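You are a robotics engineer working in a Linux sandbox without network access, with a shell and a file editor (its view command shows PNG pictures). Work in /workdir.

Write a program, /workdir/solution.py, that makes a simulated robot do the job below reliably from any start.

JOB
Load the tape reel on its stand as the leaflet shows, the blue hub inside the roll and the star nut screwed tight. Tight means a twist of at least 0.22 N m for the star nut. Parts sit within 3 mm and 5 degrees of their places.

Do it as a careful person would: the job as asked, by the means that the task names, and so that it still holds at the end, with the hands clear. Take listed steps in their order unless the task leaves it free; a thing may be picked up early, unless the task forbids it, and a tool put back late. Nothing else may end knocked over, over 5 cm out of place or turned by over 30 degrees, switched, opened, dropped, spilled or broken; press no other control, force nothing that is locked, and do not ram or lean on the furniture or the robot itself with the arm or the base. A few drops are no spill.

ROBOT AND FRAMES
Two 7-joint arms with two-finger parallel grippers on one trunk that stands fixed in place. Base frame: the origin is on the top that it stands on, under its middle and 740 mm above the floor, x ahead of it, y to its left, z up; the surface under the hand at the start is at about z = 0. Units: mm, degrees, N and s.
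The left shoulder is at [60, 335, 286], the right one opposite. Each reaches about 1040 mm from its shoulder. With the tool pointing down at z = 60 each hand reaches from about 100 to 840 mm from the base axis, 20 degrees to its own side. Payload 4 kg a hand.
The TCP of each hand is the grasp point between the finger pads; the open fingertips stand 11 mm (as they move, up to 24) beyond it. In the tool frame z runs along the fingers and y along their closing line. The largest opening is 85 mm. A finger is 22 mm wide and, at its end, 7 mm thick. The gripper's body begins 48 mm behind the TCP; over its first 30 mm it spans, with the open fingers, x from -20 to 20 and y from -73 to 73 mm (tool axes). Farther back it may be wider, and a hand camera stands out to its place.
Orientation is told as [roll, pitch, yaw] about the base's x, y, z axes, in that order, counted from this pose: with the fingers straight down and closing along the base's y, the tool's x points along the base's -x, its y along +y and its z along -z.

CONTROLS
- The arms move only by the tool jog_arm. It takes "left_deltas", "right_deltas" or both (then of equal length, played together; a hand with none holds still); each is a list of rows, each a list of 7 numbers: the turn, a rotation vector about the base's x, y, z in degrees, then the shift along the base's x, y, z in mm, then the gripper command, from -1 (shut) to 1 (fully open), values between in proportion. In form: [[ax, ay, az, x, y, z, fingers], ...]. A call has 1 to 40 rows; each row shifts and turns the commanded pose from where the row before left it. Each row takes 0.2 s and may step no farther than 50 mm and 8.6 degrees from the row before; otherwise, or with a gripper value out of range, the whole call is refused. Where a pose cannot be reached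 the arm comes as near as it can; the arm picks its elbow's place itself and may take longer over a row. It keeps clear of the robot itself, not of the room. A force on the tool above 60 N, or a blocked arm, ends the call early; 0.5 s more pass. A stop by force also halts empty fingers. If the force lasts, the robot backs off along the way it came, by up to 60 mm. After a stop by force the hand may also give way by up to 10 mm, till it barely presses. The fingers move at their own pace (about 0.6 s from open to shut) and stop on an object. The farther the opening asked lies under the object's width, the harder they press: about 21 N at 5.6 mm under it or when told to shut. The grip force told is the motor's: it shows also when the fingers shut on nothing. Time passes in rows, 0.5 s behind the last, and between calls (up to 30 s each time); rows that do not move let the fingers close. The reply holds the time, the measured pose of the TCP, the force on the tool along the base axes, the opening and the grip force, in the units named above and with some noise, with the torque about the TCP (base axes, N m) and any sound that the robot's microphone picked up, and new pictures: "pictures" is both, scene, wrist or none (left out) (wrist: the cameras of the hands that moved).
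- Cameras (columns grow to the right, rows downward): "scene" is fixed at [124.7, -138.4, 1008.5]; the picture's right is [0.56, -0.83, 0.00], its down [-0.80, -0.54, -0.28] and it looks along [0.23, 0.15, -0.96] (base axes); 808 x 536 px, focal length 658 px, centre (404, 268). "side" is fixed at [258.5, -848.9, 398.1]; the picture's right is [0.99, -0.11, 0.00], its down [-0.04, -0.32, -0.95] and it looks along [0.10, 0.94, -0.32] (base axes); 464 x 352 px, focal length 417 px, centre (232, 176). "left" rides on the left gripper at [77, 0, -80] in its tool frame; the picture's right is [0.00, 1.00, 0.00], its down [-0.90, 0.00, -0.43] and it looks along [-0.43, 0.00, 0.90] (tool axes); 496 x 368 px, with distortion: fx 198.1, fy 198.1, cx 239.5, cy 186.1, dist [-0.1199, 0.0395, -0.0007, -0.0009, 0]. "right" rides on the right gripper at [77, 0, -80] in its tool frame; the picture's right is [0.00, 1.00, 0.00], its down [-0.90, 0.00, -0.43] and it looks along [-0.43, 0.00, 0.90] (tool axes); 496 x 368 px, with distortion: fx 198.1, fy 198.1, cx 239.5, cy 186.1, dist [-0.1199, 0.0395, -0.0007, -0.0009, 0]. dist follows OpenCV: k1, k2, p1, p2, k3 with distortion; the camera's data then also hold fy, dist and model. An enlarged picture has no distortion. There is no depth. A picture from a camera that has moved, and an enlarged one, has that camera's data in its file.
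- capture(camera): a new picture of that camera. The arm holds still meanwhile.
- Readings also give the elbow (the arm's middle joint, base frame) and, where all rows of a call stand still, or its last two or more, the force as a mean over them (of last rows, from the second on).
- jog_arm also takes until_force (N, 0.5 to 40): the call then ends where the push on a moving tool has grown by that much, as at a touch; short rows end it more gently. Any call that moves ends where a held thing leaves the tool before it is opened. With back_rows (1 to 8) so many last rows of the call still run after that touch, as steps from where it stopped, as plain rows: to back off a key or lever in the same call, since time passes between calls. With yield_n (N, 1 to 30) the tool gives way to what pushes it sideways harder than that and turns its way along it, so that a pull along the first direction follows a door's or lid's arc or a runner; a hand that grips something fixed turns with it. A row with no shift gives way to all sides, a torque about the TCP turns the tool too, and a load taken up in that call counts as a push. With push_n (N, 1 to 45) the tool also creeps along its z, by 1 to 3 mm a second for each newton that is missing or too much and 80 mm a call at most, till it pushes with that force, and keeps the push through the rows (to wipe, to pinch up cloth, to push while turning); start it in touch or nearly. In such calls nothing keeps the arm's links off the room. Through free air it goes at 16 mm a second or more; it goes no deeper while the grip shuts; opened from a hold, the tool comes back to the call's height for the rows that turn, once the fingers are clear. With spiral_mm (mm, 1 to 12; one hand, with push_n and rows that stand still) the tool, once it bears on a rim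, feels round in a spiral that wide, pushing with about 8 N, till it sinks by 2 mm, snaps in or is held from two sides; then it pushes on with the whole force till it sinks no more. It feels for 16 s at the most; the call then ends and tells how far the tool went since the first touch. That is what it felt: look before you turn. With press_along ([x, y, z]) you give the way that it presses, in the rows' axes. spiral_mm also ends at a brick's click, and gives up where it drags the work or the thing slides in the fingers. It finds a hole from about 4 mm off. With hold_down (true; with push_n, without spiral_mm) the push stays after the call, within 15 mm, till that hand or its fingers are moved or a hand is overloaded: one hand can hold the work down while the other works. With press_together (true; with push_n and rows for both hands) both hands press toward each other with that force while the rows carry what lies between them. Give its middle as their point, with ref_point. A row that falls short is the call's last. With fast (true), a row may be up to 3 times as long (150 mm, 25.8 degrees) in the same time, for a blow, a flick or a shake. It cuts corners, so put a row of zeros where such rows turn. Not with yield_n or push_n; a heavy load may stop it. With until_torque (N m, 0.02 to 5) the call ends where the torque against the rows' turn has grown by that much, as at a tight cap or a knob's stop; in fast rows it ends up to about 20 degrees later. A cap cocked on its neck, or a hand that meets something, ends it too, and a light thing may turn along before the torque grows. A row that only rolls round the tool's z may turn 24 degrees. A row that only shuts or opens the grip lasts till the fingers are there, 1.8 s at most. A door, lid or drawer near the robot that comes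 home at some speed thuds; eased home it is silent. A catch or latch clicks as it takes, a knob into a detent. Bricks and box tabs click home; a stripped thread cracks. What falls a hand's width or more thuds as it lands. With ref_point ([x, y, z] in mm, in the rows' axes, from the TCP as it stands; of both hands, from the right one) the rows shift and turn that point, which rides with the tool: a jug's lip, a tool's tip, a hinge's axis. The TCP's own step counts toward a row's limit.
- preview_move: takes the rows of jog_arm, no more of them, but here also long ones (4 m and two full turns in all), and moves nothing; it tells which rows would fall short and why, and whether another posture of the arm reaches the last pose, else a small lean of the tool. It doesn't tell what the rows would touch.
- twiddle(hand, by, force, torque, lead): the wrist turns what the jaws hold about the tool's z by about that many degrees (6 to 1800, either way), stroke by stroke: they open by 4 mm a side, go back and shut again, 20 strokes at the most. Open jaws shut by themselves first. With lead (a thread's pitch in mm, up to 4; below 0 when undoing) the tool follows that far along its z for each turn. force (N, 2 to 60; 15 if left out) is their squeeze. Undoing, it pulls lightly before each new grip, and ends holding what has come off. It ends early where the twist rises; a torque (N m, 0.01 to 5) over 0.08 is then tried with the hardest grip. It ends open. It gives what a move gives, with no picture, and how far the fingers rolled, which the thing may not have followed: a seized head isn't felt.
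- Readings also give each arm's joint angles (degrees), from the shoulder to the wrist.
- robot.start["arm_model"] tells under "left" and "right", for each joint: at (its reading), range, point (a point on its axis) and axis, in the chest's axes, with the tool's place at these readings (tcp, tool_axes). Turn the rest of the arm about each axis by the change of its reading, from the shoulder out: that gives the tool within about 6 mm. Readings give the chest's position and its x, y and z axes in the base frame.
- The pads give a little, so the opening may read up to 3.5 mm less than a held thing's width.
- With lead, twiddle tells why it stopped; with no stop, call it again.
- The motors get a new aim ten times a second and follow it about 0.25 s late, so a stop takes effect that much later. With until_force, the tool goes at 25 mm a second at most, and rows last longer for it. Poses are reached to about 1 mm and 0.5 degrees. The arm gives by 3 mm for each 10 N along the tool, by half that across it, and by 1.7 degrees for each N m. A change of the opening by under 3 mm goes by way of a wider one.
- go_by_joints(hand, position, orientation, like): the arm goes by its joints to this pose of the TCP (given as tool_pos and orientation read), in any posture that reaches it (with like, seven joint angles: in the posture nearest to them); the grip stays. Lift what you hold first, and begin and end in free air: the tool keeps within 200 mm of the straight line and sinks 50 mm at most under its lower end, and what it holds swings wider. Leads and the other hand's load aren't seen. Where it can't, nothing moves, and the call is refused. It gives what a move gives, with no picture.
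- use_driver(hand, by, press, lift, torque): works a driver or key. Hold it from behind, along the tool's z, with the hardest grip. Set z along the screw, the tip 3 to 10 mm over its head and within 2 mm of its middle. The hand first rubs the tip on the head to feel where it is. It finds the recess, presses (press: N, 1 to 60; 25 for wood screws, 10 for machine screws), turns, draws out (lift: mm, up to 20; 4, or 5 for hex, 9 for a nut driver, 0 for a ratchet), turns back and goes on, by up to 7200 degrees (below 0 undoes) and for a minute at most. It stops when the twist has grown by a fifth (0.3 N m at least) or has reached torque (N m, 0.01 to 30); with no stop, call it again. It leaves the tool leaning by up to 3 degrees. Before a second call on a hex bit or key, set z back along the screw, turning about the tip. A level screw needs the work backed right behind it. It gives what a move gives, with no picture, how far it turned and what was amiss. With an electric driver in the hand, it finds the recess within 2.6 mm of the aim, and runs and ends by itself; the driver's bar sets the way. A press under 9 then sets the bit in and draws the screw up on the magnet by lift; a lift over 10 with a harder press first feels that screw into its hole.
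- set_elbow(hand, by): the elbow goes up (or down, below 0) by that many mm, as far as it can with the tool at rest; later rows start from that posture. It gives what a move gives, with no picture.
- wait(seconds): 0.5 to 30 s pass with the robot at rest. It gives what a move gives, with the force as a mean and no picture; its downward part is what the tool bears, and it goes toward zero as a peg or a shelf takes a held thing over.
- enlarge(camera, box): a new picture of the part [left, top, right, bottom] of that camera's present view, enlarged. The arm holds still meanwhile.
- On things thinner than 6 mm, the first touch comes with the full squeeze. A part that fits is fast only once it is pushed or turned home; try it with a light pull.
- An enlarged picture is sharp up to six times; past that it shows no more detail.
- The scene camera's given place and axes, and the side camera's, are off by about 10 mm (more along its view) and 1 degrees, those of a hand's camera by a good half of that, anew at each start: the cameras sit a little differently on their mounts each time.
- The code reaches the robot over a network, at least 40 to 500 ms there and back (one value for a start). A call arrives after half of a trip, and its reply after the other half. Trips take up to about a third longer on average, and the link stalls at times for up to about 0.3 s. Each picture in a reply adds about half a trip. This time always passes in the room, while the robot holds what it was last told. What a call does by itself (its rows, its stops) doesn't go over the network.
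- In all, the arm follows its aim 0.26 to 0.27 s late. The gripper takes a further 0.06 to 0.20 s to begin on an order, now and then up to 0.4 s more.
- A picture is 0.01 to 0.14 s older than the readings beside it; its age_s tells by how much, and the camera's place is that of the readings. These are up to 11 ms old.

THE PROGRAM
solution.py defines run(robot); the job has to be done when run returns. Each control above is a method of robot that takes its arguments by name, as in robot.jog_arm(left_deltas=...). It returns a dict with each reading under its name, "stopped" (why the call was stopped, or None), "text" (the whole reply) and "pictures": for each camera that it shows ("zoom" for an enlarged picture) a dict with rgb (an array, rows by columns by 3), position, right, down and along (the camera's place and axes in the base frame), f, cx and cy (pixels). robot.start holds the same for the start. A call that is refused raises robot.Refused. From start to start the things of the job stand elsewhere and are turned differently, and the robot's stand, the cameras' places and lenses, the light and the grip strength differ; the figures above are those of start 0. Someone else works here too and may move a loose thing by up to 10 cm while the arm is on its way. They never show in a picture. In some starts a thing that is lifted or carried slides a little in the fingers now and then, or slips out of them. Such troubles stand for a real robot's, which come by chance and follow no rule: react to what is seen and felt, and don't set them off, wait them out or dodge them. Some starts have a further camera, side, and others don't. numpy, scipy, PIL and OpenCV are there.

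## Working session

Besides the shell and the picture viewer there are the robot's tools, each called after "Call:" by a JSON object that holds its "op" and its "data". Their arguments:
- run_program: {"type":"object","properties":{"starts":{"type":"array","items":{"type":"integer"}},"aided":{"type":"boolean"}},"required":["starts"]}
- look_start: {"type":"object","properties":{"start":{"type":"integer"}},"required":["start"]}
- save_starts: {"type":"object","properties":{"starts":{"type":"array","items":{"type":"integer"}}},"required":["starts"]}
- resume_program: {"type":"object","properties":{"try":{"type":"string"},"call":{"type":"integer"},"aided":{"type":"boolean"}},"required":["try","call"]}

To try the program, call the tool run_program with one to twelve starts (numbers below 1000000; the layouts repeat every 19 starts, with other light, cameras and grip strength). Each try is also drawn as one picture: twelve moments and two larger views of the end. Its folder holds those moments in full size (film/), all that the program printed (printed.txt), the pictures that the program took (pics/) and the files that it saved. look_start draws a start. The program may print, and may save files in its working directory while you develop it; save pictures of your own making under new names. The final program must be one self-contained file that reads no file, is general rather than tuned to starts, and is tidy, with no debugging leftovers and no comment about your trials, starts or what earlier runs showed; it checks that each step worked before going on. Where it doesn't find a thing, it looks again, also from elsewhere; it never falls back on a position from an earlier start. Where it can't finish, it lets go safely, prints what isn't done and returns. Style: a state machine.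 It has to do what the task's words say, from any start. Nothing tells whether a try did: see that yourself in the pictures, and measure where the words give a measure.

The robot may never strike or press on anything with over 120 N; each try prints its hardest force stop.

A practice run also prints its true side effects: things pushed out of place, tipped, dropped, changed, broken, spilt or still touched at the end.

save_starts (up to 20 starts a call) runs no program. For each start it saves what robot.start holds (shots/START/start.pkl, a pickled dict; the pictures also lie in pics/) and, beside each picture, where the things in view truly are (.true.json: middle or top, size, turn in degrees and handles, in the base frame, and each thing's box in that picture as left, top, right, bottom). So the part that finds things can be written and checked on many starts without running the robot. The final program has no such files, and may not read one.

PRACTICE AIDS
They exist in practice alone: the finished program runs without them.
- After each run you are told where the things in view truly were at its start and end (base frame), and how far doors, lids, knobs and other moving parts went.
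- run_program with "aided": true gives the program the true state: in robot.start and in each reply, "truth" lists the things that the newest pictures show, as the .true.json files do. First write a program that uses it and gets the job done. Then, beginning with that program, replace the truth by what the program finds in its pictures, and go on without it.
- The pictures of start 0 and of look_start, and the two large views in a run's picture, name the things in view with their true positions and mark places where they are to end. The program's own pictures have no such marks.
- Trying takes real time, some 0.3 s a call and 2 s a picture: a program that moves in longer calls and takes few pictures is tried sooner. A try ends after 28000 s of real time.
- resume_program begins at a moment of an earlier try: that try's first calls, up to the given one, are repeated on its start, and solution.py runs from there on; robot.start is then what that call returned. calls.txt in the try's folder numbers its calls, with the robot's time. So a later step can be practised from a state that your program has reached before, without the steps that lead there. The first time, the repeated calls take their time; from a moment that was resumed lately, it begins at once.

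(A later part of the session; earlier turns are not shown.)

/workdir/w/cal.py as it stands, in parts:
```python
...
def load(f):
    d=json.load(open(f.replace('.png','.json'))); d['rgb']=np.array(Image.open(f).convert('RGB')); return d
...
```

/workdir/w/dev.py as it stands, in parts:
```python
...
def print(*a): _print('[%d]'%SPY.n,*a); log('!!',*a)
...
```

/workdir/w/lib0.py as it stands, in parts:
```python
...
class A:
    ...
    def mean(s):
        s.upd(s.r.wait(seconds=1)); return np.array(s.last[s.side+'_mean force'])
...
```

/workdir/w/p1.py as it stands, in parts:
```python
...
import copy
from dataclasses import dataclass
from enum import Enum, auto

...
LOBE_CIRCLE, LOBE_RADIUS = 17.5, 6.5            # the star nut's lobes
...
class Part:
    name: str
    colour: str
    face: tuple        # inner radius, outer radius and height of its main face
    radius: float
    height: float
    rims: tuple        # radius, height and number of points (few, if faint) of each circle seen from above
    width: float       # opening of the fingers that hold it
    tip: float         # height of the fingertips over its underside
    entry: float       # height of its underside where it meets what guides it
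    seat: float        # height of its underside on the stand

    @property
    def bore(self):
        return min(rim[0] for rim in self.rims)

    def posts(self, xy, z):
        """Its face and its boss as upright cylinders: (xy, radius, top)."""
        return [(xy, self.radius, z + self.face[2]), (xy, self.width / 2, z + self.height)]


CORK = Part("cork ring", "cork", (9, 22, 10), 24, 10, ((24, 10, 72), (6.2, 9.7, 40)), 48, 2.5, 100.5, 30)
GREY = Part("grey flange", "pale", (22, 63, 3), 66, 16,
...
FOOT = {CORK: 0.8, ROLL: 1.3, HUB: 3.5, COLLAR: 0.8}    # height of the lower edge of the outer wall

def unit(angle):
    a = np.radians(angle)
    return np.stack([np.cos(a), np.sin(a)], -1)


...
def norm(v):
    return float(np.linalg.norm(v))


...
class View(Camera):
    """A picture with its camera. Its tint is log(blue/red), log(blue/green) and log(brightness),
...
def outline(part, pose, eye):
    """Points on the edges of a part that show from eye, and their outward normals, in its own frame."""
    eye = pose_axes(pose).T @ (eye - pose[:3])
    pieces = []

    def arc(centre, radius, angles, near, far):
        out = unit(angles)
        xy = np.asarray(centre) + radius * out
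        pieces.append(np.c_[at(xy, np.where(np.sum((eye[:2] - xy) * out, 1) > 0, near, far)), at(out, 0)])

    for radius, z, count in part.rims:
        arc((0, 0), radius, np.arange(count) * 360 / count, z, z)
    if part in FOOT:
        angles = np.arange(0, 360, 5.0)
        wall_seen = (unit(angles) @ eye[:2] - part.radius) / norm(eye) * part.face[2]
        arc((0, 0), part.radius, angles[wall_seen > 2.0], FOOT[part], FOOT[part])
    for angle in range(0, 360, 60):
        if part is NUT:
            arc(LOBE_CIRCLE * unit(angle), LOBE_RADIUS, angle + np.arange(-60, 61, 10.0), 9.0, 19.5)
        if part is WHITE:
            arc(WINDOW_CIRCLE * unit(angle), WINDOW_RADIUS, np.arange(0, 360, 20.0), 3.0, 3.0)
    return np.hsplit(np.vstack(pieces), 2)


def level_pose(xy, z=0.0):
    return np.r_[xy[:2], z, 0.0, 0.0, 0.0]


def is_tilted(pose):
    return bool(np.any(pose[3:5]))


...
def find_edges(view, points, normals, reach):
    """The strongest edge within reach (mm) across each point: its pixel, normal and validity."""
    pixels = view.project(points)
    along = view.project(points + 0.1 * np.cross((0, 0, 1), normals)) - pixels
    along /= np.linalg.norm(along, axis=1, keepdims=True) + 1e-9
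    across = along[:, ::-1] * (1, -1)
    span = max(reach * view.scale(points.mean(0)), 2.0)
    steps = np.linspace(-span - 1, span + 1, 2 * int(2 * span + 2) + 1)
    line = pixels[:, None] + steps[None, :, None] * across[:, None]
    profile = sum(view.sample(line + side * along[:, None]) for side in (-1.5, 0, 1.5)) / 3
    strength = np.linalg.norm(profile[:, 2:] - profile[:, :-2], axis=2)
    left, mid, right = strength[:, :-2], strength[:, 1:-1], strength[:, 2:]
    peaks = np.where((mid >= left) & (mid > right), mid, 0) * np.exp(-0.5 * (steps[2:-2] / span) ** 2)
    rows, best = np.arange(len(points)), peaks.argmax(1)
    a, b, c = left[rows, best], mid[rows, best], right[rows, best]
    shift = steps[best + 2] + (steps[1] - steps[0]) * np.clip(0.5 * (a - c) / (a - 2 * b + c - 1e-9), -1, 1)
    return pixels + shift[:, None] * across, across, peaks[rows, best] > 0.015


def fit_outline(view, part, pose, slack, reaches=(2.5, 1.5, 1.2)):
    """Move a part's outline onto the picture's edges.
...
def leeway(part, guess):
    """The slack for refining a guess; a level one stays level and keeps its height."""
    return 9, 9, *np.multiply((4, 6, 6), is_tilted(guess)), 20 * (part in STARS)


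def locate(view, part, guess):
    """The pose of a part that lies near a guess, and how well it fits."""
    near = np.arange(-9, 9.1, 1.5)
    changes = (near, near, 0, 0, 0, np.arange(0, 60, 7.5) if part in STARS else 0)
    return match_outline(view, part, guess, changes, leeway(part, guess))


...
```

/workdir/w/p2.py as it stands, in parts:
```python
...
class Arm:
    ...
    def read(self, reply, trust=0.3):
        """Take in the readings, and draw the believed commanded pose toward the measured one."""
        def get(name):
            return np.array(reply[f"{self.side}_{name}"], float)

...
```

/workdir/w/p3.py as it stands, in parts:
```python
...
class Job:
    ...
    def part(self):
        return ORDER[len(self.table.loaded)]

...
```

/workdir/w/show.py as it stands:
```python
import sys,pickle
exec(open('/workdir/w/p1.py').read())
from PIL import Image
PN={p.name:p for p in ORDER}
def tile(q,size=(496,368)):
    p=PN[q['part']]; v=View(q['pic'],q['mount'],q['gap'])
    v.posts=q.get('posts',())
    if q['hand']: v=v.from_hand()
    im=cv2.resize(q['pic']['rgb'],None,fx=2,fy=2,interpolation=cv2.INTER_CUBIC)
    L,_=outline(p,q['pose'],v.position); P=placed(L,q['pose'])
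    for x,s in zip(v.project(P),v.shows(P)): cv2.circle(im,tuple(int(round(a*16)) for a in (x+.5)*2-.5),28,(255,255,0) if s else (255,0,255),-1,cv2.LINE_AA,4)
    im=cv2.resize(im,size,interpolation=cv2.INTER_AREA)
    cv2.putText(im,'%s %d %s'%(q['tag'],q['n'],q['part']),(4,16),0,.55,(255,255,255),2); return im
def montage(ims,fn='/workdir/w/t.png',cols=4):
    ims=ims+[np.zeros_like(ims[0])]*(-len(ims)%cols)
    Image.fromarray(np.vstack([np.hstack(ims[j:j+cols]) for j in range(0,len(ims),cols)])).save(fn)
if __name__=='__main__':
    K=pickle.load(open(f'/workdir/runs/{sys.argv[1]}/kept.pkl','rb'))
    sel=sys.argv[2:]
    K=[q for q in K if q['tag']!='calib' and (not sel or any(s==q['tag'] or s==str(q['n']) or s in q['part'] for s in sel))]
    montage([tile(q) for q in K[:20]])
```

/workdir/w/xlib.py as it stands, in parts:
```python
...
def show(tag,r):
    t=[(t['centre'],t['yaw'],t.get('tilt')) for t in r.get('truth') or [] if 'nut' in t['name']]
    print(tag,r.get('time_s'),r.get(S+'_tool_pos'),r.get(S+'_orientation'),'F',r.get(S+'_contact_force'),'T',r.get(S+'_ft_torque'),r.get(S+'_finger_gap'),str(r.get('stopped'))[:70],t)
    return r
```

```bash
cd /workdir; for f in runs/02[23]_*/log.txt; do echo -n "$(echo $f | cut -c6-16) "; sed -n '/== THREAD tape roll/,/== FIND blue hub/p' $f | grep -E "hold sunk|turned|verify \[" | head -3 | sed -E 's/\[[0-9]+ [0-9]+s\] +//; s/\[\(\[.*//' | tr '\n' ' ' | tr -s ' '; echo; done; python w/show.py 023_start41 roll
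```

```text
022_start22 hold sunk [ 0. -0.04 -0.01 0. 0. 0. ] 0.99 turned [ 0.28 -0.07 -0.25 0.02 -0.52 0. ] 0.99 verify [ 0.26 -0.2 0. 0. 0. 0. ] 0.99 
022_start23 hold sunk [0. 0.1 0.2 0. 0. 0. ] 0.95 turned [ 0.05 0.1 0.04 0.08 -0.82 0. ] 0.98 verify [0.35 0.22 0. 0. 0. 0. ] 0.99 
022_start24 hold sunk [ 0. -0.12 0.2 0. 0. 0. ] 0.97 turned [ 0.55 0.08 -0.27 0.33 -0.63 0. ] 0.99 verify [ 0.79 -0.33 0. 0. 0. 0. ] 0.99 
022_start25 hold sunk [ 0. 0.06 -0.06 0. 0. 0. ] 1.0 turned [ 0.23 0.07 -0.29 0.03 -0.36 0. ] 1.0 verify [-0.26 -0.36 0. 0. 0. 0. ] 0.99 
022_start26 hold sunk [ 0. 0.47 -1.76 0. 0. 0. ] 0.78 turned [-0. 0.3 -0.03 -0.07 -0.95 0. ] 1.0 verify [ 0.78 -0.31 0. 0. 0. 0. ] 0.99 
022_start27 hold sunk [0. 0.3 0.17 0. 0. 0. ] 1.0 turned [ 0.25 0.28 -0.1 0.07 -0.25 0. ] 1.0 verify [-0.09 -0.89 0. 0. 0. 0. ] 0.99 
022_start28 hold sunk [ 0. -0.03 -1.44 0. 0. 0. ] 0.76 turned [ 0.03 -0.07 0.28 -0.1 -1.15 0. ] 1.0 verify [-0.44 -0.35 0. 0. 0. 0. ] 1.0 
022_start29 hold sunk [ 0. -0.1 0.47 0. 0. 0. ] 1.0 turned [ 0.49 -0.15 -0.09 -0.21 -1.05 0. ] 0.99 verify [-0.07 -0.17 0. 0. 0. 0. ] 1.0 
022_start30 hold sunk [ 0. -0.15 0.33 0. 0. 0. ] 1.0 turned [ 0.16 -0.16 0.21 -0.11 -0.68 0. ] 1.0 verify [0.71 0.04 0. 0. 0. 0. ] 0.99 
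022_start31 hold sunk [0. 0.12 0.31 0. 0. 0. ] 0.98 turned [ 0.37 0.26 -0.05 0.32 -0.84 0. ] 0.98 verify [-1.05 -0.63 0. 0. 0. 0. ] 1.0 
022_start32 hold sunk [ 0. -0.08 -0.01 0. 0. 0. ] 1.0 turned [ 0.3 -0.17 -0.35 -0.16 -0.68 0. ] 0.99 verify [-0.21 -0.12 0. 0. 0. 0. ] 0.99 
022_start33 hold sunk [ 0. -0.07 -0.06 0. 0. 0. ] 0.75 turned [ 0.55 0.06 0.26 0.32 -1.34 0. ] 0.84 verify [ 0.13 -0.24 0. 0. 0. 0. ] 0.99 
023_start34 hold sunk [0. 0.02 0.48 0. 0. 0. ] 1.0 turned [ 0.41 0.08 0.02 -0.03 -0.39 0. ] 0.97 verify [-0.19 0.49 0. 0. 0. 0. ] 1.0 
023_start35 hold sunk [0. 0.01 0.46 0. 0. 0. ] 0.99 turned [ 0.1 0.07 0.32 0.23 -0.58 0. ] 0.99 verify [ 0.27 -0.24 0. 0. 0. 0. ] 0.97 
023_start36 hold sunk [ 0. -0.07 0.12 0. 0. 0. ] 0.9 turned [ 0.13 -0.06 0.11 0.07 -0.46 0. ] 0.88 verify [0.05 0.76 0. 0. 0. 0. ] 0.99 
023_start37 hold sunk [0. 0.08 0.6 0. 0. 0. ] 0.99 turned [ 0.51 0.02 0.05 -0.1 -0.81 0. ] 1.0 verify [ 0.14 -0.68 0. 0. 0. 0. ] 1.0 
023_start38 hold sunk [ 0. -0.01 0.39 0. 0. 0. ] 1.0 turned [ 0.43 -0.01 -0.07 0.11 -0.63 0. ] 1.0 verify [-0.54 -0.07 0. 0. 0. 0. ] 0.99 
023_start39 hold sunk [0. 0.11 0.3 0. 0. 0. ] 0.87 turned [ 0.31 0.02 0.05 -0.19 -0.64 0. ] 0.86 verify [-0.19 -0.16 0. 0. 0. 0. ] 0.99 
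023_start40 hold sunk [ 0. -0.12 -0.66 0. 0. 0. ] 0.98 turned [-0.55 -0.01 -0.08 0.28 0.1 0. ] 1.0 verify [ 0.74 -0.87 0. 0. 0. 0. ] 1.0 
023_start41 hold sunk [0. 0.84 1.17 0. 0. 0. ] 0.54 turned [ 1.18 0.31 -0.19 -0.04 -0.67 0. ] 0.8 verify [2.25 0.39 0. 0. 0. 0. ] 0.98 
023_start42 hold sunk [0. 0.13 0.55 0. 0. 0. ] 0.93 turned [ 0.62 0.11 -0.05 -0.1 -1.03 0. ] 0.99 verify [-0.31 0.13 0. 0. 0. 0. ] 0.99 
023_start43 hold sunk [0. 0.37 0.16 0. 0. 0. ] 0.9 turned [ 0.11 0.43 0.08 0.31 -0.93 0. ] 0.99 verify [ 0.51 -0.24 0. 0. 0. 0. ] 1.0 
023_start47 hold sunk [ 0. -0.22 0.3 0. 0. 0. ] 0.95 turned [ 0.38 -0.24 -0.12 0.14 -0.61 0. ] 0.94 verify [0.01 0.51 0. 0. 0. 0. ] 0.99 
023_start49 hold sunk [ 0. -0.23 0.36 0. 0. 0. ] 0.99 turned [ 0.25 -0.25 0.1 -0.01 -0.64 0. ] 0.99 verify [-0.05 -0.59 0. 0. 0. 0. ] 0.99 
```

View /workdir/w/t.png

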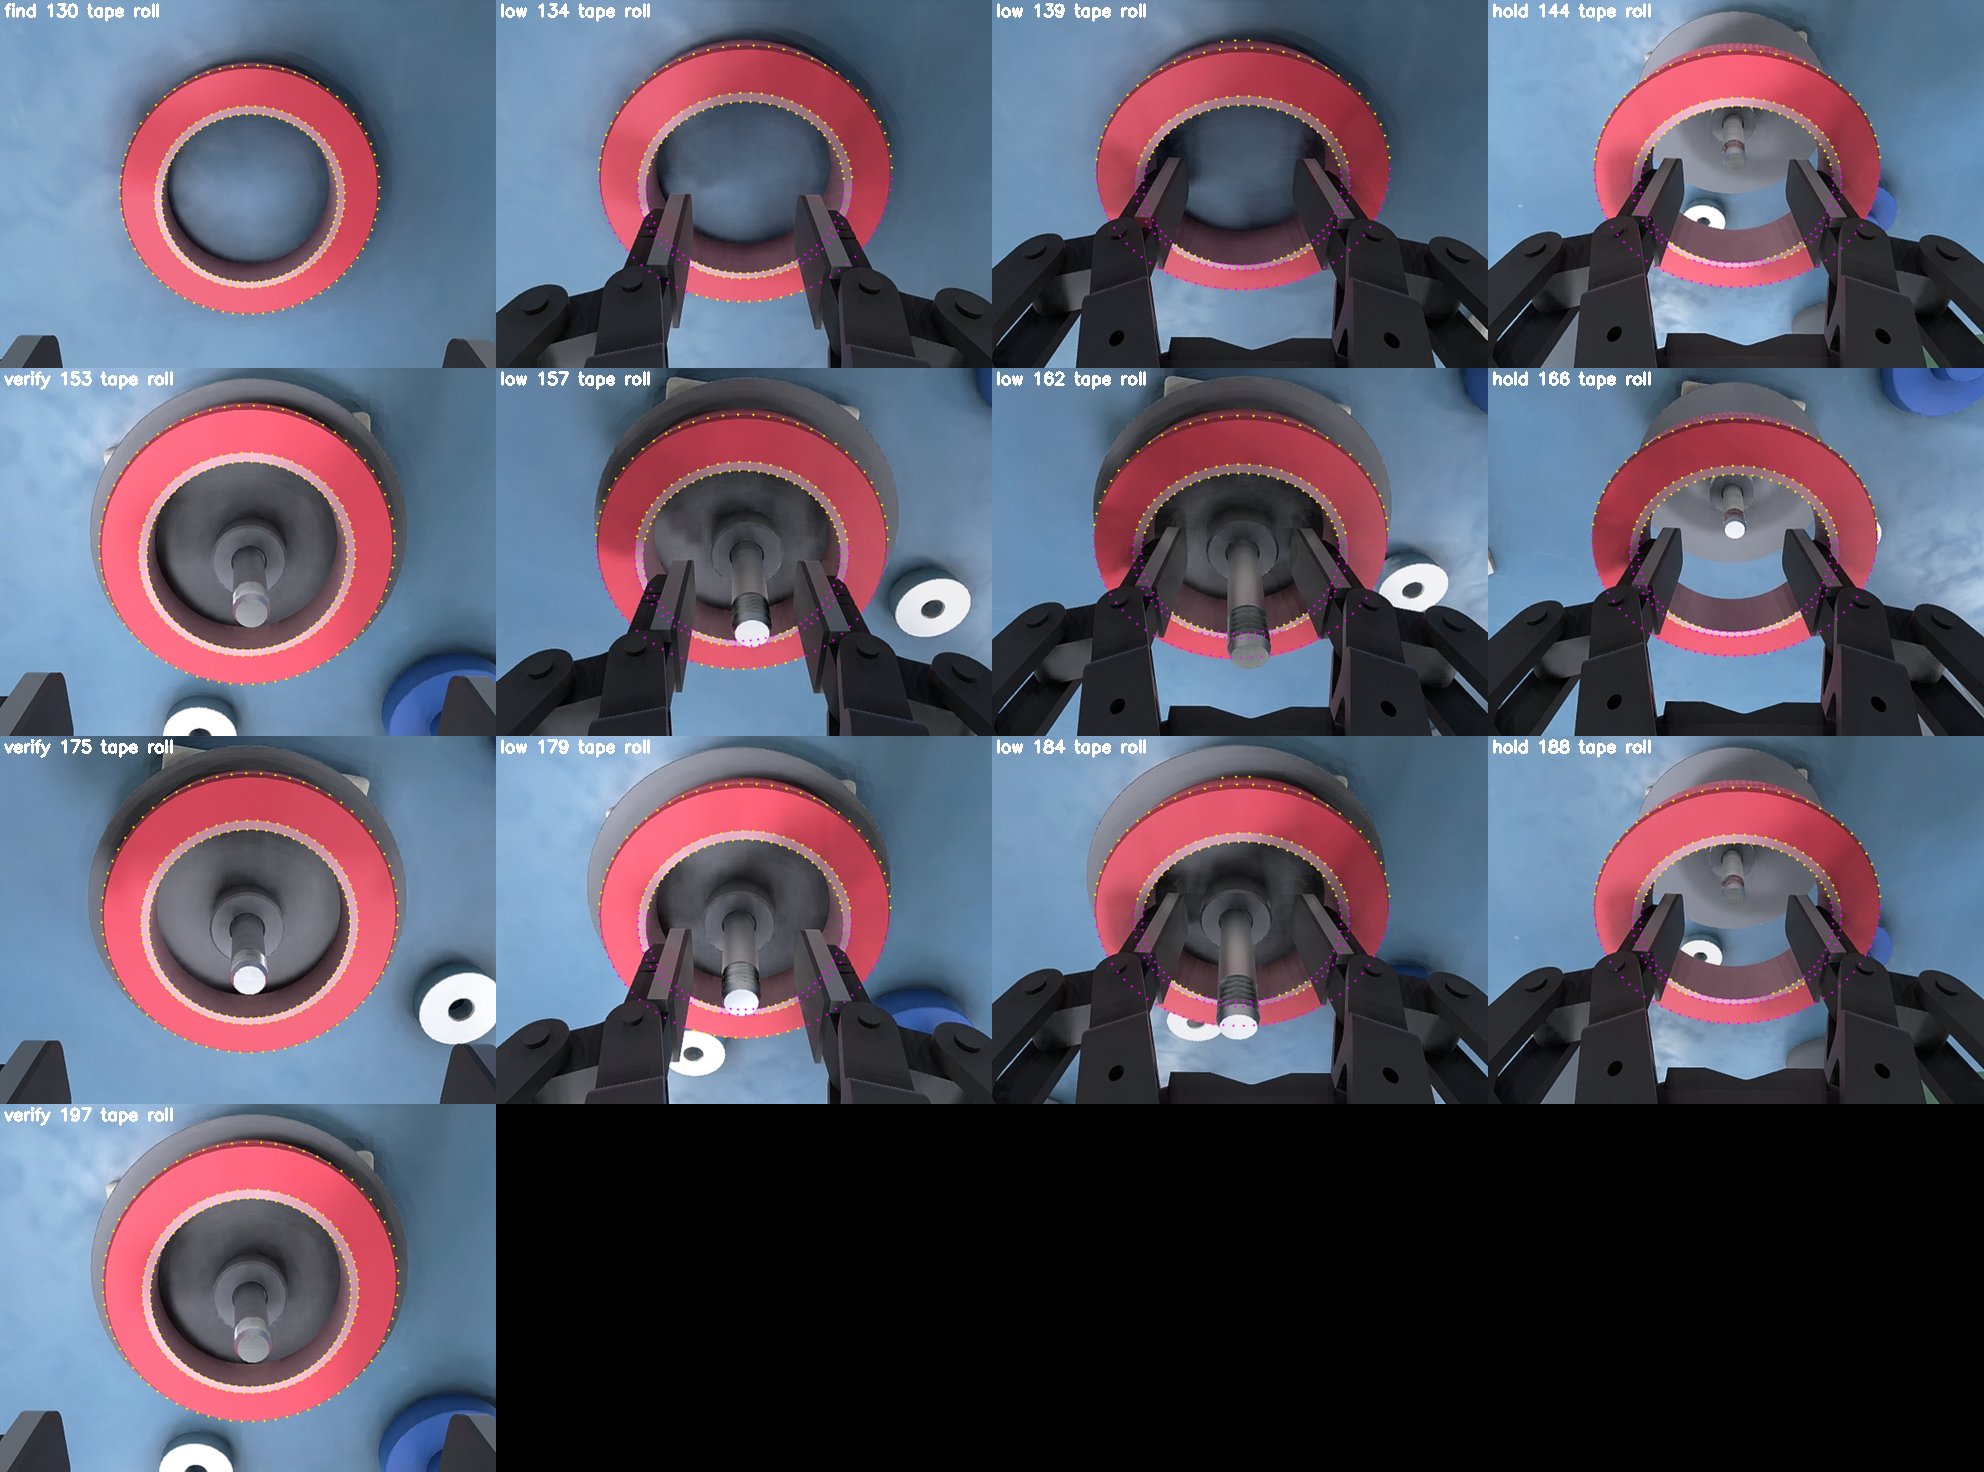

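```bash
cd /workdir; python - <<'E'
s=open('w/p1.py').read()
s=s.replace("from dataclasses import dataclass\n","from dataclasses import dataclass, replace\n")
s=s.replace('''    seat: float        # height of its underside on the stand
''','''    seat: float        # height of its underside on the stand
    wall: tuple = ()   # heights of the lower and upper edge of its outer wall or its lobes
''')
old=s[s.index('CORK = Part("cork ring"'):s.index("def unit(angle)")]
new='''CORK = Part("cork ring", "cork", (9, 22, 10), 24, 10, ((24, 10, 72), (6.2, 9.7, 40)), 48, 2.5, 100.5, 30, (0.8, 10))
GREY = Part("grey flange", "pale", (22, 63, 3), 66, 16,
            ((65.8, 3.3, 72), (14.6, 15.2, 18), (6.3, 15.6, 48)), 30, 5.5, 100.5, 40)
ROLL = Part("tape roll", "red", (43, 54, 20), 56, 20,
            ((56, 19.2, 72), (41, 20.3, 72), (37.9, 20.3, 72)), 53, 5.0, 47, 43, (1.3, 20))
HUB = Part("blue hub", "blue", (17, 35, 20), 37.5, 34,
           ((37.2, 20.5, 72), (15, 33.5, 24), (6.1, 34, 40)), 30, 22.5, 87, 43, (3.5, 20))
WHITE = Part("white flange", "pale", (59, 64, 3), 66, 16,
             ((66, 3.5, 72), (22, 15.7, 24), (15.1, 16.2, 72)), 44, 5.5, 77, 63)
COLLAR = Part("thrust collar", "pale", (9, 20, 12), 22, 12,
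              ((21.75, 11.9, 72), (6.55, 11.8, 40)), 44, 2.5, 100.5, 79, (0.8, 12))
NUT = Part("star nut", "neutral", (8, 18, 20), 24, 22, ((6.35, 21.1, 40),), 43, 8.0, 100.5, 91, (9, 19.5))
ORDER = (CORK, GREY, ROLL, HUB, WHITE, COLLAR, NUT)

# The parts that may land upside down if they fall, as they look and are gripped then.
OVERTURNED = {HUB: replace(HUB, face=(17, 35, 34), rims=((37.5, 31, 72), (14.8, 34, 72)), width=75, tip=17, wall=(14, 31)),
              NUT: replace(NUT, face=(8, 18, 13), rims=((11, 22, 40), (6.35, 22, 40)), width=22, tip=15, wall=(2.5, 13))}
LOBED = (NUT, OVERTURNED[NUT])
STARS = (WHITE, *LOBED)                         # these look alike only every 60 degrees


'''
s=s.replace(old,new)
old=s[s.index("    if part in FOOT:"):s.index("        if part is WHITE:\n            arc(WINDOW")]
new='''    if part.wall and part not in LOBED:
        angles = np.arange(0, 360, 5.0)
        wall_seen = (unit(angles) @ eye[:2] - part.radius) / norm(eye) * part.wall[1]
        arc((0, 0), part.radius, angles[wall_seen > 2.0], part.wall[0], part.wall[0])
    for angle in range(0, 360, 60):
        if part in LOBED:
            arc(LOBE_CIRCLE * unit(angle), LOBE_RADIUS, angle + np.arange(-60, 61, 10.0), *part.wall)
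'''
s=s.replace(old,new)
open('w/p1.py','w').write(s)
E
cat > w/flip2.py <<'E'
exec(open('/workdir/w/show.py').read().split("if __name__")[0])
np.set_printoptions(precision=2,suppress=True,linewidth=220)
import glob
def samples(name,runs,flipped):
    out=[]
    for r in runs:
        K=[q for q in pickle.load(open(f'{r}/kept.pkl','rb')) if name in q['part'] and q['tag'] in('find','low') and q['truth'] and (q['truth'][0][2]>178 if flipped else q['truth'][0][2]<2) and q['truth'][0][0][2]<18]
        seen=set()
        for q in K:
            t=q['truth'][0]
            if np.linalg.norm(q['pose'][:2]-t[0][:2])>14: continue
            key=(q['tag'],round(q['gap']/10),tuple(np.round(np.array(q['pic']['position'])/15)))
            if key in seen: continue
            seen.add(key); v=View(q['pic'],q['mount'],q['gap']); v.posts=q['posts']; out.append((r[-11:],q,v))
    return out
if __name__=='__main__':
  runs=sorted(glob.glob('/workdir/runs/021*'))
  for name,P in (('hub',HUB),('nut',NUT)):
    S=samples(name,runs,True); ims=[]
    for r,q,v in S:
        g=level_pose(q['truth'][0][0]); p,s=locate(v,OVERTURNED[P],g); p0,s0=locate(v,P,g)
        print(r,q['tag'],q['n'],round(q['gap']),p-g,round(s,2),'upright',round(s0,2))
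        PN[P.name]=OVERTURNED[P]; ims.append(tile(dict(q,pose=p),(400,297)))
    if name==sys.argv[1]: montage(ims[:16])
E
python w/flip2.py hub
```

```text
021_start10 find 262 85 [-0.5  0.3  0.   0.   0.   0. ] 0.97 upright 0.76
021_start10 low 266 47 [-0.63  0.19  0.    0.    0.    0.  ] 0.91 upright 0.57
021_start10 find 279 85 [-0.88 -0.03  0.    0.    0.    0.  ] 0.88 upright 0.69
021_start10 find 287 85 [-0.93 -0.14  0.    0.    0.    0.  ] 0.88 upright 0.71
021_start10 low 346 47 [-1.   -0.04  0.    0.    0.    0.  ] 0.87 upright 0.6
021_start10 low 367 47 [-0.74 -0.12  0.    0.    0.    0.  ] 0.87 upright 0.58
021_start13 find 275 85 [-0.45  0.35  0.    0.    0.    0.  ] 0.84 upright 0.71
021_start13 low 281 47 [-0.24  0.1   0.    0.    0.    0.  ] 0.85 upright 0.54
021_start13 find 623 85 [-0.35  0.42  0.    0.    0.    0.  ] 0.84 upright 0.72
/021_start0 find 422 85 [ 0.68  0.32  0.    0.    0.   30.09] 0.92 upright 0.69
/021_start0 low 428 60 [ 1.07  0.45  0.    0.    0.   30.57] 0.94 upright 0.67
/021_start0 low 449 60 [ 0.07  0.27  0.    0.    0.   30.2 ] 0.75 upright 0.66
/021_start0 find 460 85 [ 0.27  0.32  0.    0.    0.   30.01] 0.94 upright 0.66
/021_start0 low 466 60 [ 1.02  0.66  0.    0.    0.   30.76] 0.93 upright 0.68
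/021_start0 low 483 60 [ 0.02  0.5   0.    0.    0.   30.24] 0.75 upright 0.69
/021_start0 low 587 60 [ 1.04  0.51  0.    0.    0.   30.64] 0.91 upright 0.71
/021_start1 find 501 85 [-0.67  0.5   0.    0.    0.   -6.83] 0.97 upright 0.64
/021_start1 low 508 60 [-0.49  0.76  0.    0.    0.   53.29] 0.86 upright 0.69
/021_start1 find 519 85 [-0.36  0.36  0.    0.    0.   -6.77] 0.96 upright 0.65
/021_start1 low 547 43 [ 0.33  1.    0.    0.    0.   51.76] 0.84 upright 0.69
/021_start1 find 576 85 [-0.    1.    0.    0.    0.   53.36] 0.97 upright 0.66
/021_start1 low 712 43 [ 0.17  1.1   0.    0.    0.   48.06] 0.8 upright 0.67
021_start11 find 463 85 [ 0.95  1.35  0.    0.    0.   34.81] 0.84 upright 0.52
021_start11 low 469 60 [ 0.58  1.18  0.    0.    0.   35.06] 0.8 upright 0.6
021_start11 low 474 44 [ 1.2   0.42  0.    0.    0.   41.67] 0.84 upright 0.66
021_start11 find 486 85 [ 0.16  1.03  0.    0.    0.   33.02] 0.91 upright 0.59
021_start11 low 492 60 [ 0.36  0.79  0.    0.    0.   32.53] 0.7 upright 0.64
021_start11 find 500 85 [ 0.21  0.96  0.    0.    0.   32.77] 0.87 upright 0.64
021_start11 low 506 60 [ 0.18  1.46  0.    0.    0.   33.04] 0.83 upright 0.72
021_start11 low 511 44 [ 0.33  1.04  0.    0.    0.   28.72] 0.86 upright 0.64
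021_start11 low 529 61 [ 0.21  1.28  0.    0.    0.   32.97] 0.89 upright 0.69
021_start11 low 535 44 [ 0.73  0.9   0.    0.    0.   26.49] 0.91 upright 0.65
021_start11 find 547 85 [ 0.85  0.93  0.    0.    0.   27.41] 0.87 upright 0.59
021_start11 low 573 44 [ 0.97  0.97  0.    0.    0.   33.09] 0.88 upright 0.67
021_start11 find 608 85 [ 0.97  0.68  0.    0.    0.   25.09] 0.77 upright 0.64
021_start11 low 614 60 [ 0.69  0.96  0.    0.    0.   25.58] 0.8 upright 0.7
021_start11 low 619 44 [ 1.3   1.75  0.    0.    0.   21.47] 0.9 upright 0.67
021_start11 find 668 85 [ 0.19  0.05  0.    0.    0.   22.26] 0.85 upright 0.69
021_start11 low 674 60 [ 1.3   0.53  0.    0.    0.   22.5 ] 0.81 upright 0.57
021_start11 low 688 60 [ 0.12  0.72  0.    0.    0.   22.22] 0.77 upright 0.74
/021_start4 find 493 85 [-0.78  0.36  0.    0.    0.    8.65] 0.98 upright 0.78
/021_start4 low 498 60 [-1.36  0.22  0.    0.    0.    8.45] 0.78 upright 0.83
/021_start4 low 503 45 [-1.02  0.61  0.    0.    0.   61.72] 0.76 upright 0.73
/021_start4 find 543 85 [-0.4  -0.94  0.    0.    0.    7.05] 0.78 upright 0.58
/021_start4 low 549 60 [-0.99 -0.4   0.    0.    0.    7.56] 0.75 upright 0.53
/021_start4 find 559 85 [-0.41 -1.03  0.    0.    0.    6.75] 0.78 upright 0.59
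/021_start4 low 566 60 [-0.87 -0.4   0.    0.    0.    7.59] 0.96 upright 0.65
/021_start4 low 585 60 [-0.74 -0.62  0.    0.    0.    7.46] 0.77 upright 0.58
/021_start4 low 590 44 [-0.55 -0.51  0.    0.    0.    7.21] 0.84 upright 0.64
/021_start4 low 648 43 [-0.48 -1.26  0.    0.    0.   63.03] 0.75 upright 0.64
/021_start4 low 666 60 [-0.22  1.26  0.    0.    0.   60.03] 0.77 upright 0.65
/021_start4 low 680 60 [-0.16  1.1   0.    0.    0.   11.28] 0.8 upright 0.62
/021_start4 low 685 43 [-0.11  1.18  0.    0.    0.   14.31] 0.84 upright 0.66
/021_start4 low 703 60 [-0.59 -0.95  0.    0.    0.    4.57] 0.77 upright 0.55
/021_start4 low 720 60 [-0.57 -0.33  0.    0.    0.    4.27] 0.89 upright 0.54
/021_start8 find 644 85 [ 1.14  0.54  0.    0.    0.   26.73] 0.82 upright 0.58
/021_start8 low 652 60 [ 1.83  1.32  0.    0.    0.   26.16] 0.8 upright 0.63
/021_start8 find 663 85 [ 1.13  0.63  0.    0.    0.   27.61] 0.77 upright 0.58
/021_start8 low 670 60 [ 2.7  -0.75  0.    0.    0.   31.68] 0.7 upright 0.42
/021_start8 find 692 85 [ 1.18  0.68  0.    0.    0.   27.37] 0.82 upright 0.59
/021_start8 low 714 60 [ 0.45  0.92  0.    0.    0.   28.78] 0.75 upright 0.69
/021_start8 low 731 61 [ 1.54  1.14  0.    0.    0.   26.27] 0.8 upright 0.58
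/021_start8 low 736 43 [ 1.88  1.33  0.    0.    0.   21.66] 0.79 upright 0.66
```

View /workdir/w/t.png

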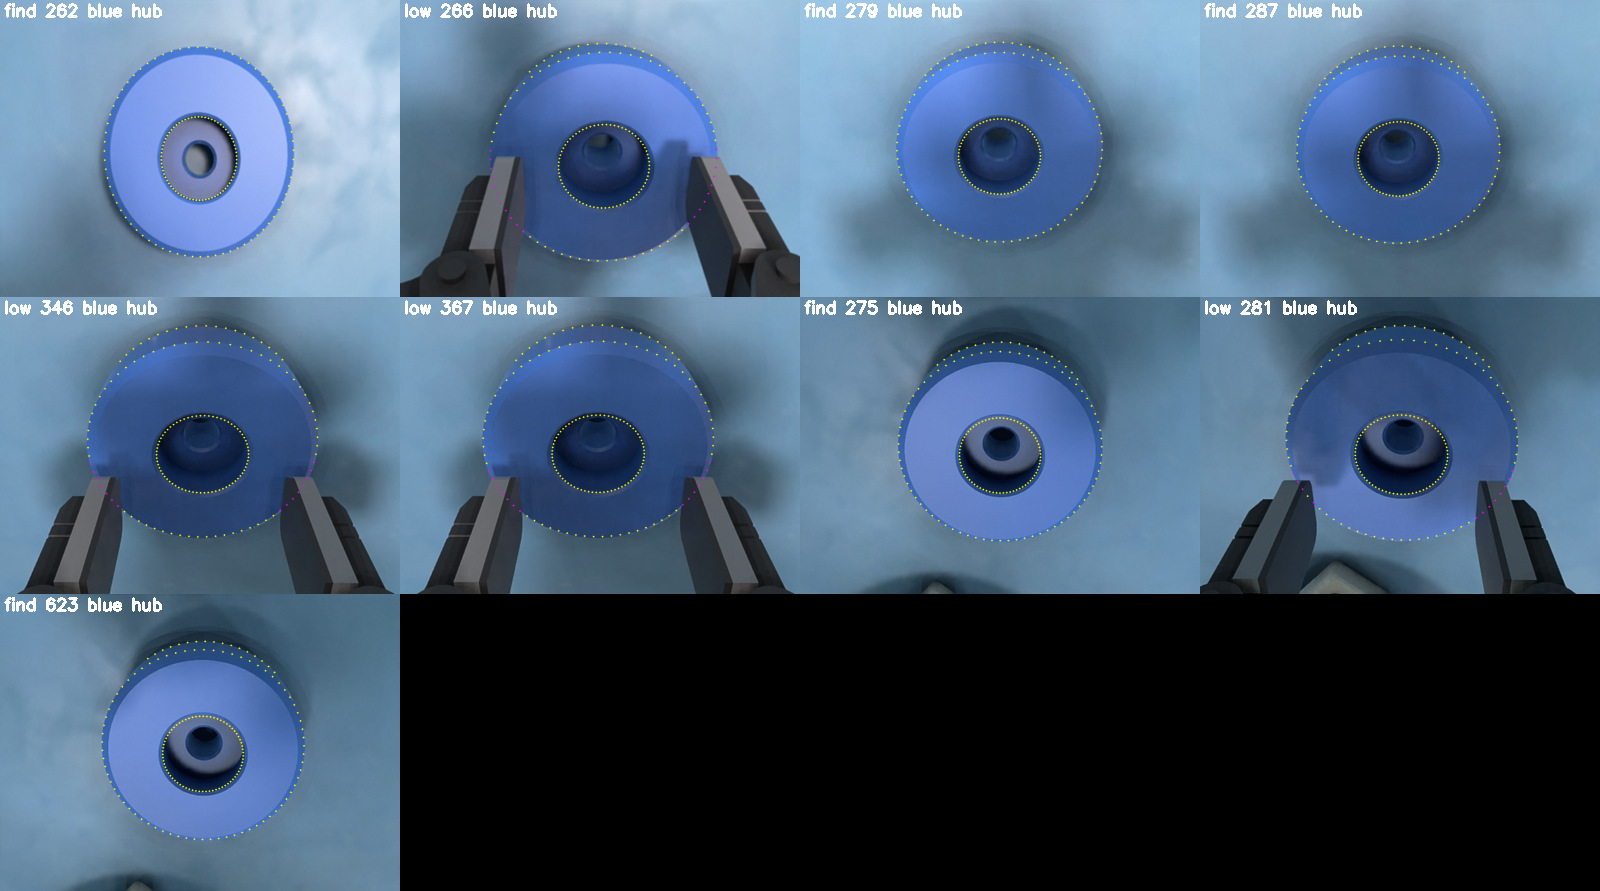

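```bash
cd /workdir; cat > w/flip3.py <<'E'
exec(open('/workdir/w/flip2.py').read().split("\nif __name__")[0])
runs=sorted(glob.glob('/workdir/runs/021*'))
def mk(P,x):
    global LOBED,STARS
    if P is HUB: return replace(OVERTURNED[P],rims=((37.4,x[0],72),(x[1],x[2],72)),wall=(x[3],31))
    m=replace(OVERTURNED[P],rims=((x[0],x[1],40),(x[2],x[3],40)),wall=(x[4],x[5])); LOBED=(NUT,m); STARS=(WHITE,NUT,m); return m
for name,P,x in (('hub',HUB,[31,14.8,34,14]),('nut',NUT,[11,22,6.35,22,2.5,13])):
    S=samples(name,runs,True)
    if P is NUT: S=[s for s in S if 'start8' not in s[0]][::2]
    m=mk(P,x); poses=[locate(v,m,level_pose(q['truth'][0][0]))[0] for r,q,v in S]
    def score(x):
        m=mk(P,x); return np.mean([fit_outline(v,m,p,leeway(m,p),(1.5,1.2))[1] for (r,q,v),p in zip(S,poses)])
    best=score(x); print(name,best)
    for step in (0.8,0.8,0.4,0.2):
        for i in range(len(x)):
            for d in (step,-step):
                y=list(x); y[i]+=d; s=score(y)
                if s>best+0.001: best,x=s,y; break
        print(np.array(x),best)
E
OMP_NUM_THREADS=1 python w/flip3.py
```

```text
hub 0.8925906612379045
[31.8 15.6 34.  14. ] 0.9241305949318236
[31.  15.6 34.  14. ] 0.9270874305945321
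[31.  15.2 33.6 14. ] 0.9605110903614109
[31.  15.  33.4 14.2] 0.9750249299770837
nut 0.8185022778645938
[11.8  22.    7.15 22.8   3.3  13.8 ] 0.9078468627460904
[11.   22.    7.15 22.8   4.1  13.8 ] 0.9218272126481135
[11.4  22.    7.55 22.8   3.7  13.8 ] 0.9340704183011757
[11.2  22.    7.35 23.    3.5  13.8 ] 0.9453862677654156
```

```bash
cd /workdir; python - <<'E'
s=open('w/p1.py').read()
old=s[s.index("OVERTURNED = {"):s.index("LOBED = (")]
new='''OVERTURNED = {
    HUB: replace(HUB, face=(17, 35, 34), rims=((37.4, 31, 72), (15, 33.4, 72)), width=75, tip=17, wall=(14.2, 31)),
    NUT: replace(NUT, face=(8, 18, 14), rims=((11.1, 22, 40), (7.3, 22.6, 40)), width=22, tip=16, wall=(3.3, 13.8))}
'''
s=s.replace(old,new); open('w/p1.py','w').write(s)
E
cat > w/flip4.py <<'E'
exec(open('/workdir/w/flip2.py').read().split("\nif __name__")[0])
runs=sorted(glob.glob('/workdir/runs/02[0-3]*'))
for name,P in (('hub',HUB),('nut',NUT)):
  for flipped in (False,True):
    R=[]
    for r,q,v in samples(name,runs,flipped):
        if q['tag']!='find': continue
        g=level_pose(q['truth'][0][0]); R.append((locate(v,P,g)[1],locate(v,OVERTURNED[P],g)[1]))
    R=np.array(R); print(name,flipped,len(R),'upright',np.sort(R[:,0])[[0,1,2,-3,-2,-1]],'over',np.sort(R[:,1])[[0,1,2,-3,-2,-1]],'diff',np.sort(R[:,0]-R[:,1])[[0,1,2,-3,-2,-1]])
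E
OMP_NUM_THREADS=1 python w/flip4.py; python w/flip2.py nut >/dev/null
```

```text
hub False 65 upright [0.75 0.85 0.87 1.   1.   1.  ] over [0.47 0.49 0.5  0.64 0.66 0.7 ] diff [0.05 0.26 0.26 0.48 0.49 0.49]
hub True 5 upright [0.69 0.71 0.71 0.71 0.72 0.76] over [0.97 0.98 0.99 0.99 0.99 1.  ] diff [-0.3  -0.29 -0.28 -0.28 -0.25 -0.2 ]
nut False 51 upright [0.7  0.72 0.72 0.99 1.   1.  ] over [0.37 0.41 0.42 0.58 0.6  0.61] diff [0.16 0.17 0.18 0.58 0.59 0.62]
nut True 17 upright [0.52 0.58 0.58 0.69 0.69 0.78] over [0.82 0.83 0.85 0.96 0.97 0.99] diff [-0.46 -0.39 -0.38 -0.16 -0.16 -0.05]
```

View /workdir/start0/pics/000_side.png

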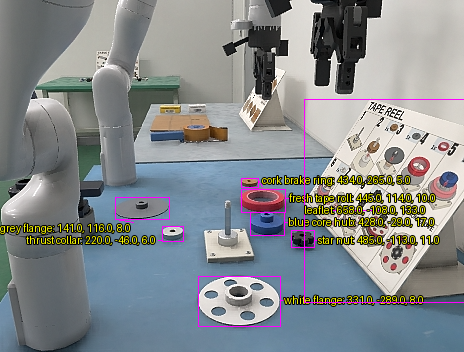

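```bash
cd /workdir; cat > w/flip5.py <<'E'
exec(open('/workdir/w/flip2.py').read().split("\nif __name__")[0])
runs=sorted(glob.glob('/workdir/runs/02[0-3]*')); ims=[]
for name,P in (('hub',HUB),('nut',NUT)):
    for r,q,v in samples(name,runs,False):
        if q['tag']!='find': continue
        g=level_pose(q['truth'][0][0]); p,s=locate(v,P,g)
        if s<0.88: print(r,q['n'],q['truth'],p,round(s,2)); ims.append(tile(dict(q,pose=p),(400,297)))
montage(ims[:12])
E
OMP_NUM_THREADS=1 python w/flip5.py; grep -n "FOOT\|OVERTURNED\|LOBED" w/p1.py w/p2.py w/p3.py
```

```text
020_start21 145 [([694.0, 107.0, 17.0], 117.0, 0)] [693.09 107.02   0.     0.     0.     0.  ] 0.87
020_start21 167 [([605.0, 55.0, 17.0], 116.0, 0)] [604.09  54.86   0.     0.     0.     0.  ] 0.87
021_start12 237 [([702.0, -13.0, 17.0], 71.0, 0)] [703.05 -13.32   0.     0.     0.     0.  ] 0.87
021_start12 251 [([739.0, 56.0, 17.0], 68.0, 0)] [740.04  55.2    0.     0.     0.     0.  ] 0.85
/021_start6 282 [([584.0, -33.0, 17.0], -110.0, 0)] [584.46 -32.15   0.     0.     0.     0.  ] 0.75
020_start15 331 [([693.0, 140.0, 11.0], -142.0, 0)] [693.67 141.33   0.     0.     0.    38.29] 0.81
020_start16 447 [([705.0, -184.0, 11.0], -25.0, 0)] [ 705.91 -184.27    0.      0.      0.     35.2 ] 0.75
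/020_start3 230 [([469.0, -86.0, 11.0], 3.0, 0)] [468.81 -85.47   0.     0.     0.     4.72] 0.76
/020_start5 253 [([596.0, 49.0, 11.0], -105.0, 0)] [596.44  49.2    0.     0.     0.    16.35] 0.7
/021_start1 465 [([360.0, -38.0, 11.0], -61.0, 0)] [359.44 -37.98   0.     0.     0.    57.64] 0.79
021_start14 436 [([143.0, 30.0, 11.0], 102.0, 0)] [142.26  28.86   0.     0.     0.    41.76] 0.83
/021_start4 468 [([429.0, 113.0, 11.0], -16.0, 0)] [428.53 112.4    0.     0.     0.    43.8 ] 0.83
022_start22 233 [([469.0, -86.0, 11.0], 3.0, 0)] [468.25 -86.32   0.     0.     0.     2.33] 0.85
022_start23 213 [([414.0, 62.0, 11.0], -19.0, 0)] [414.57  63.35   0.     0.     0.    42.75] 0.87
022_start24 235 [([596.0, 49.0, 11.0], -105.0, 0)] [596.6   49.14   0.     0.     0.    16.99] 0.83
022_start32 245 [([191.0, 113.0, 11.0], -164.0, 0)] [191.92 112.     0.     0.     0.    15.83] 0.81
022_start33 233 [([143.0, 30.0, 11.0], 102.0, 0)] [143.7   28.27   0.     0.     0.    40.73] 0.86
023_start34 254 [([693.0, 140.0, 11.0], -142.0, 0)] [692.93 139.92   0.     0.     0.    37.79] 0.78
023_start35 209 [([705.0, -184.0, 11.0], -25.0, 0)] [ 705.23 -183.75    0.      0.      0.     33.99] 0.72
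023_start35 226 [([704.0, -132.0, 11.0], -21.0, 0)] [ 704.25 -131.29    0.      0.      0.     37.97] 0.72
023_start36 241 [([695.0, 50.0, 11.0], 23.0, 0)] [696.73  49.65   0.     0.     0.    23.11] 0.77
023_start36 261 [([669.0, 61.0, 11.0], 23.0, 0)] [670.29  60.44   0.     0.     0.    23.39] 0.79
023_start41 293 [([469.0, -86.0, 11.0], 3.0, 0)] [468.72 -84.93   0.     0.     0.     2.07] 0.75
023_start42 223 [([414.0, 62.0, 11.0], -19.0, 0)] [415.03  62.17   0.     0.     0.    39.18] 0.76
023_start43 237 [([596.0, 49.0, 11.0], -105.0, 0)] [596.55  49.45   0.     0.     0.    15.56] 0.86
w/p1.py:66:OVERTURNED = {
w/p1.py:69:LOBED = (NUT, OVERTURNED[NUT])
w/p1.py:70:STARS = (WHITE, *LOBED)                         # these look alike only every 60 degrees
w/p1.py:282:    if part.wall and part not in LOBED:
w/p1.py:287:        if part in LOBED:
```

View /workdir/w/t.png

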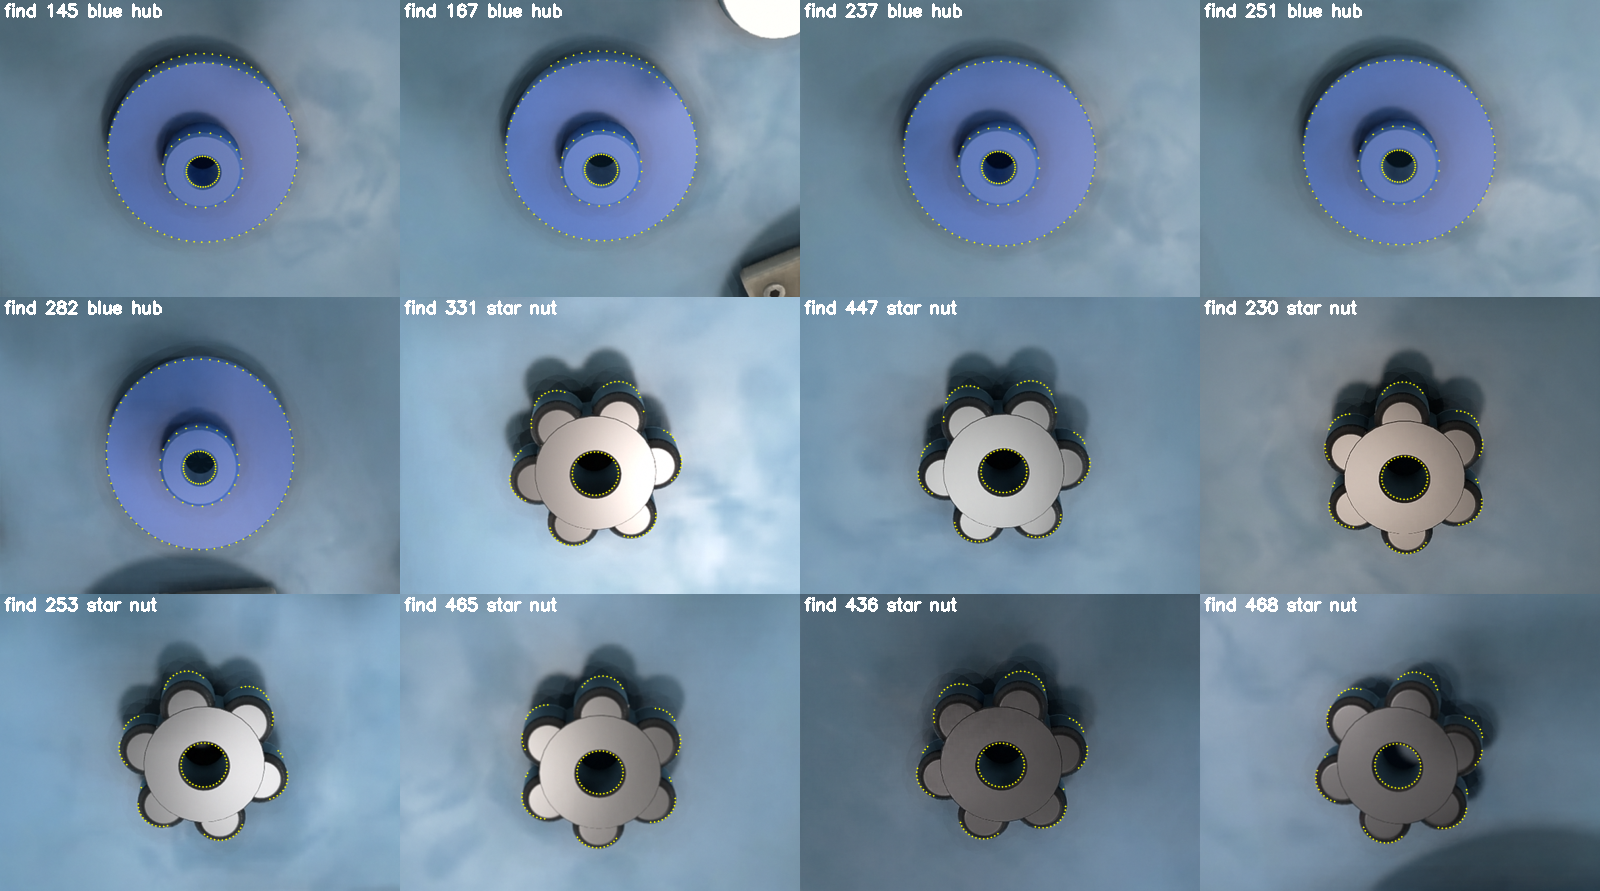

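```bash
cd /workdir; cat > w/cap.py <<'E'
import sys,pickle,glob,collections
src=open('/workdir/w/p1.py').read()
CAP=float(sys.argv[1])
src=src.replace("peaks = np.where((mid >= left) & (mid > right), mid, 0)","peaks = np.where((mid >= left) & (mid > right), np.minimum(mid, CAP), 0)")
exec(src)
np.set_printoptions(precision=2,suppress=True,linewidth=220)
PN={p.name:p for p in ORDER}
D=collections.defaultdict(list); rng=np.random.default_rng(0)
for r in sorted(glob.glob('/workdir/runs/02[1-3]*')):
    seen=set()
    for q in pickle.load(open(r+'/kept.pkl','rb')):
        if q['tag'] not in('find','low','verify') or not q['truth']: continue
        t=q['truth'][0]; P=PN[q['part']]
        if np.linalg.norm(q['pose'][:2]-t[0][:2])>8 or 2<t[2]<178 or is_tilted(q['pose']): continue
        if q['tag']!='verify' and t[0][2]>18: continue
        flipped=t[2]>90 and P in OVERTURNED
        key=(q['tag'],q['part'],round(q['gap']/10),flipped)
        if key in seen: continue
        seen.add(key)
        v=View(q['pic'],q['mount'],q['gap']); v.posts=q['posts']
        g=level_pose(np.array(t[0][:2])+rng.uniform(-3,3,2),q['pose'][2])
        right,wrong=(OVERTURNED[P],P) if flipped else (P,OVERTURNED.get(P))
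        p,s=locate(v,right,g)
        D[q['part'],flipped,q['tag']].append((s,np.linalg.norm(p[:2]-t[0][:2]),locate(v,wrong,g)[1]-s if wrong and q['tag']=='find' else -1))
for k in sorted(D):
    a=np.array(D[k]); print(k,len(a),'share low',np.sort(a[:,0])[:3],'mean %.2f'%a[:,0].mean(),'err rms %.2f max %.2f'%(np.sqrt((a[:,1]**2).mean()),a[:,1].max()),'wrong %.2f'%a[:,2].max())
E
export OMP_NUM_THREADS=1 OPENBLAS_NUM_THREADS=1; (python w/cap.py 9 > w/cap9.txt &  python w/cap.py 0.12 > w/cap12.txt; wait); cat w/cap9.txt; echo; cat w/cap12.txt
```

```text
Still running in the background as job /tmp/bash_jobs.1000/d513dc72c079 (pid 6317).
```

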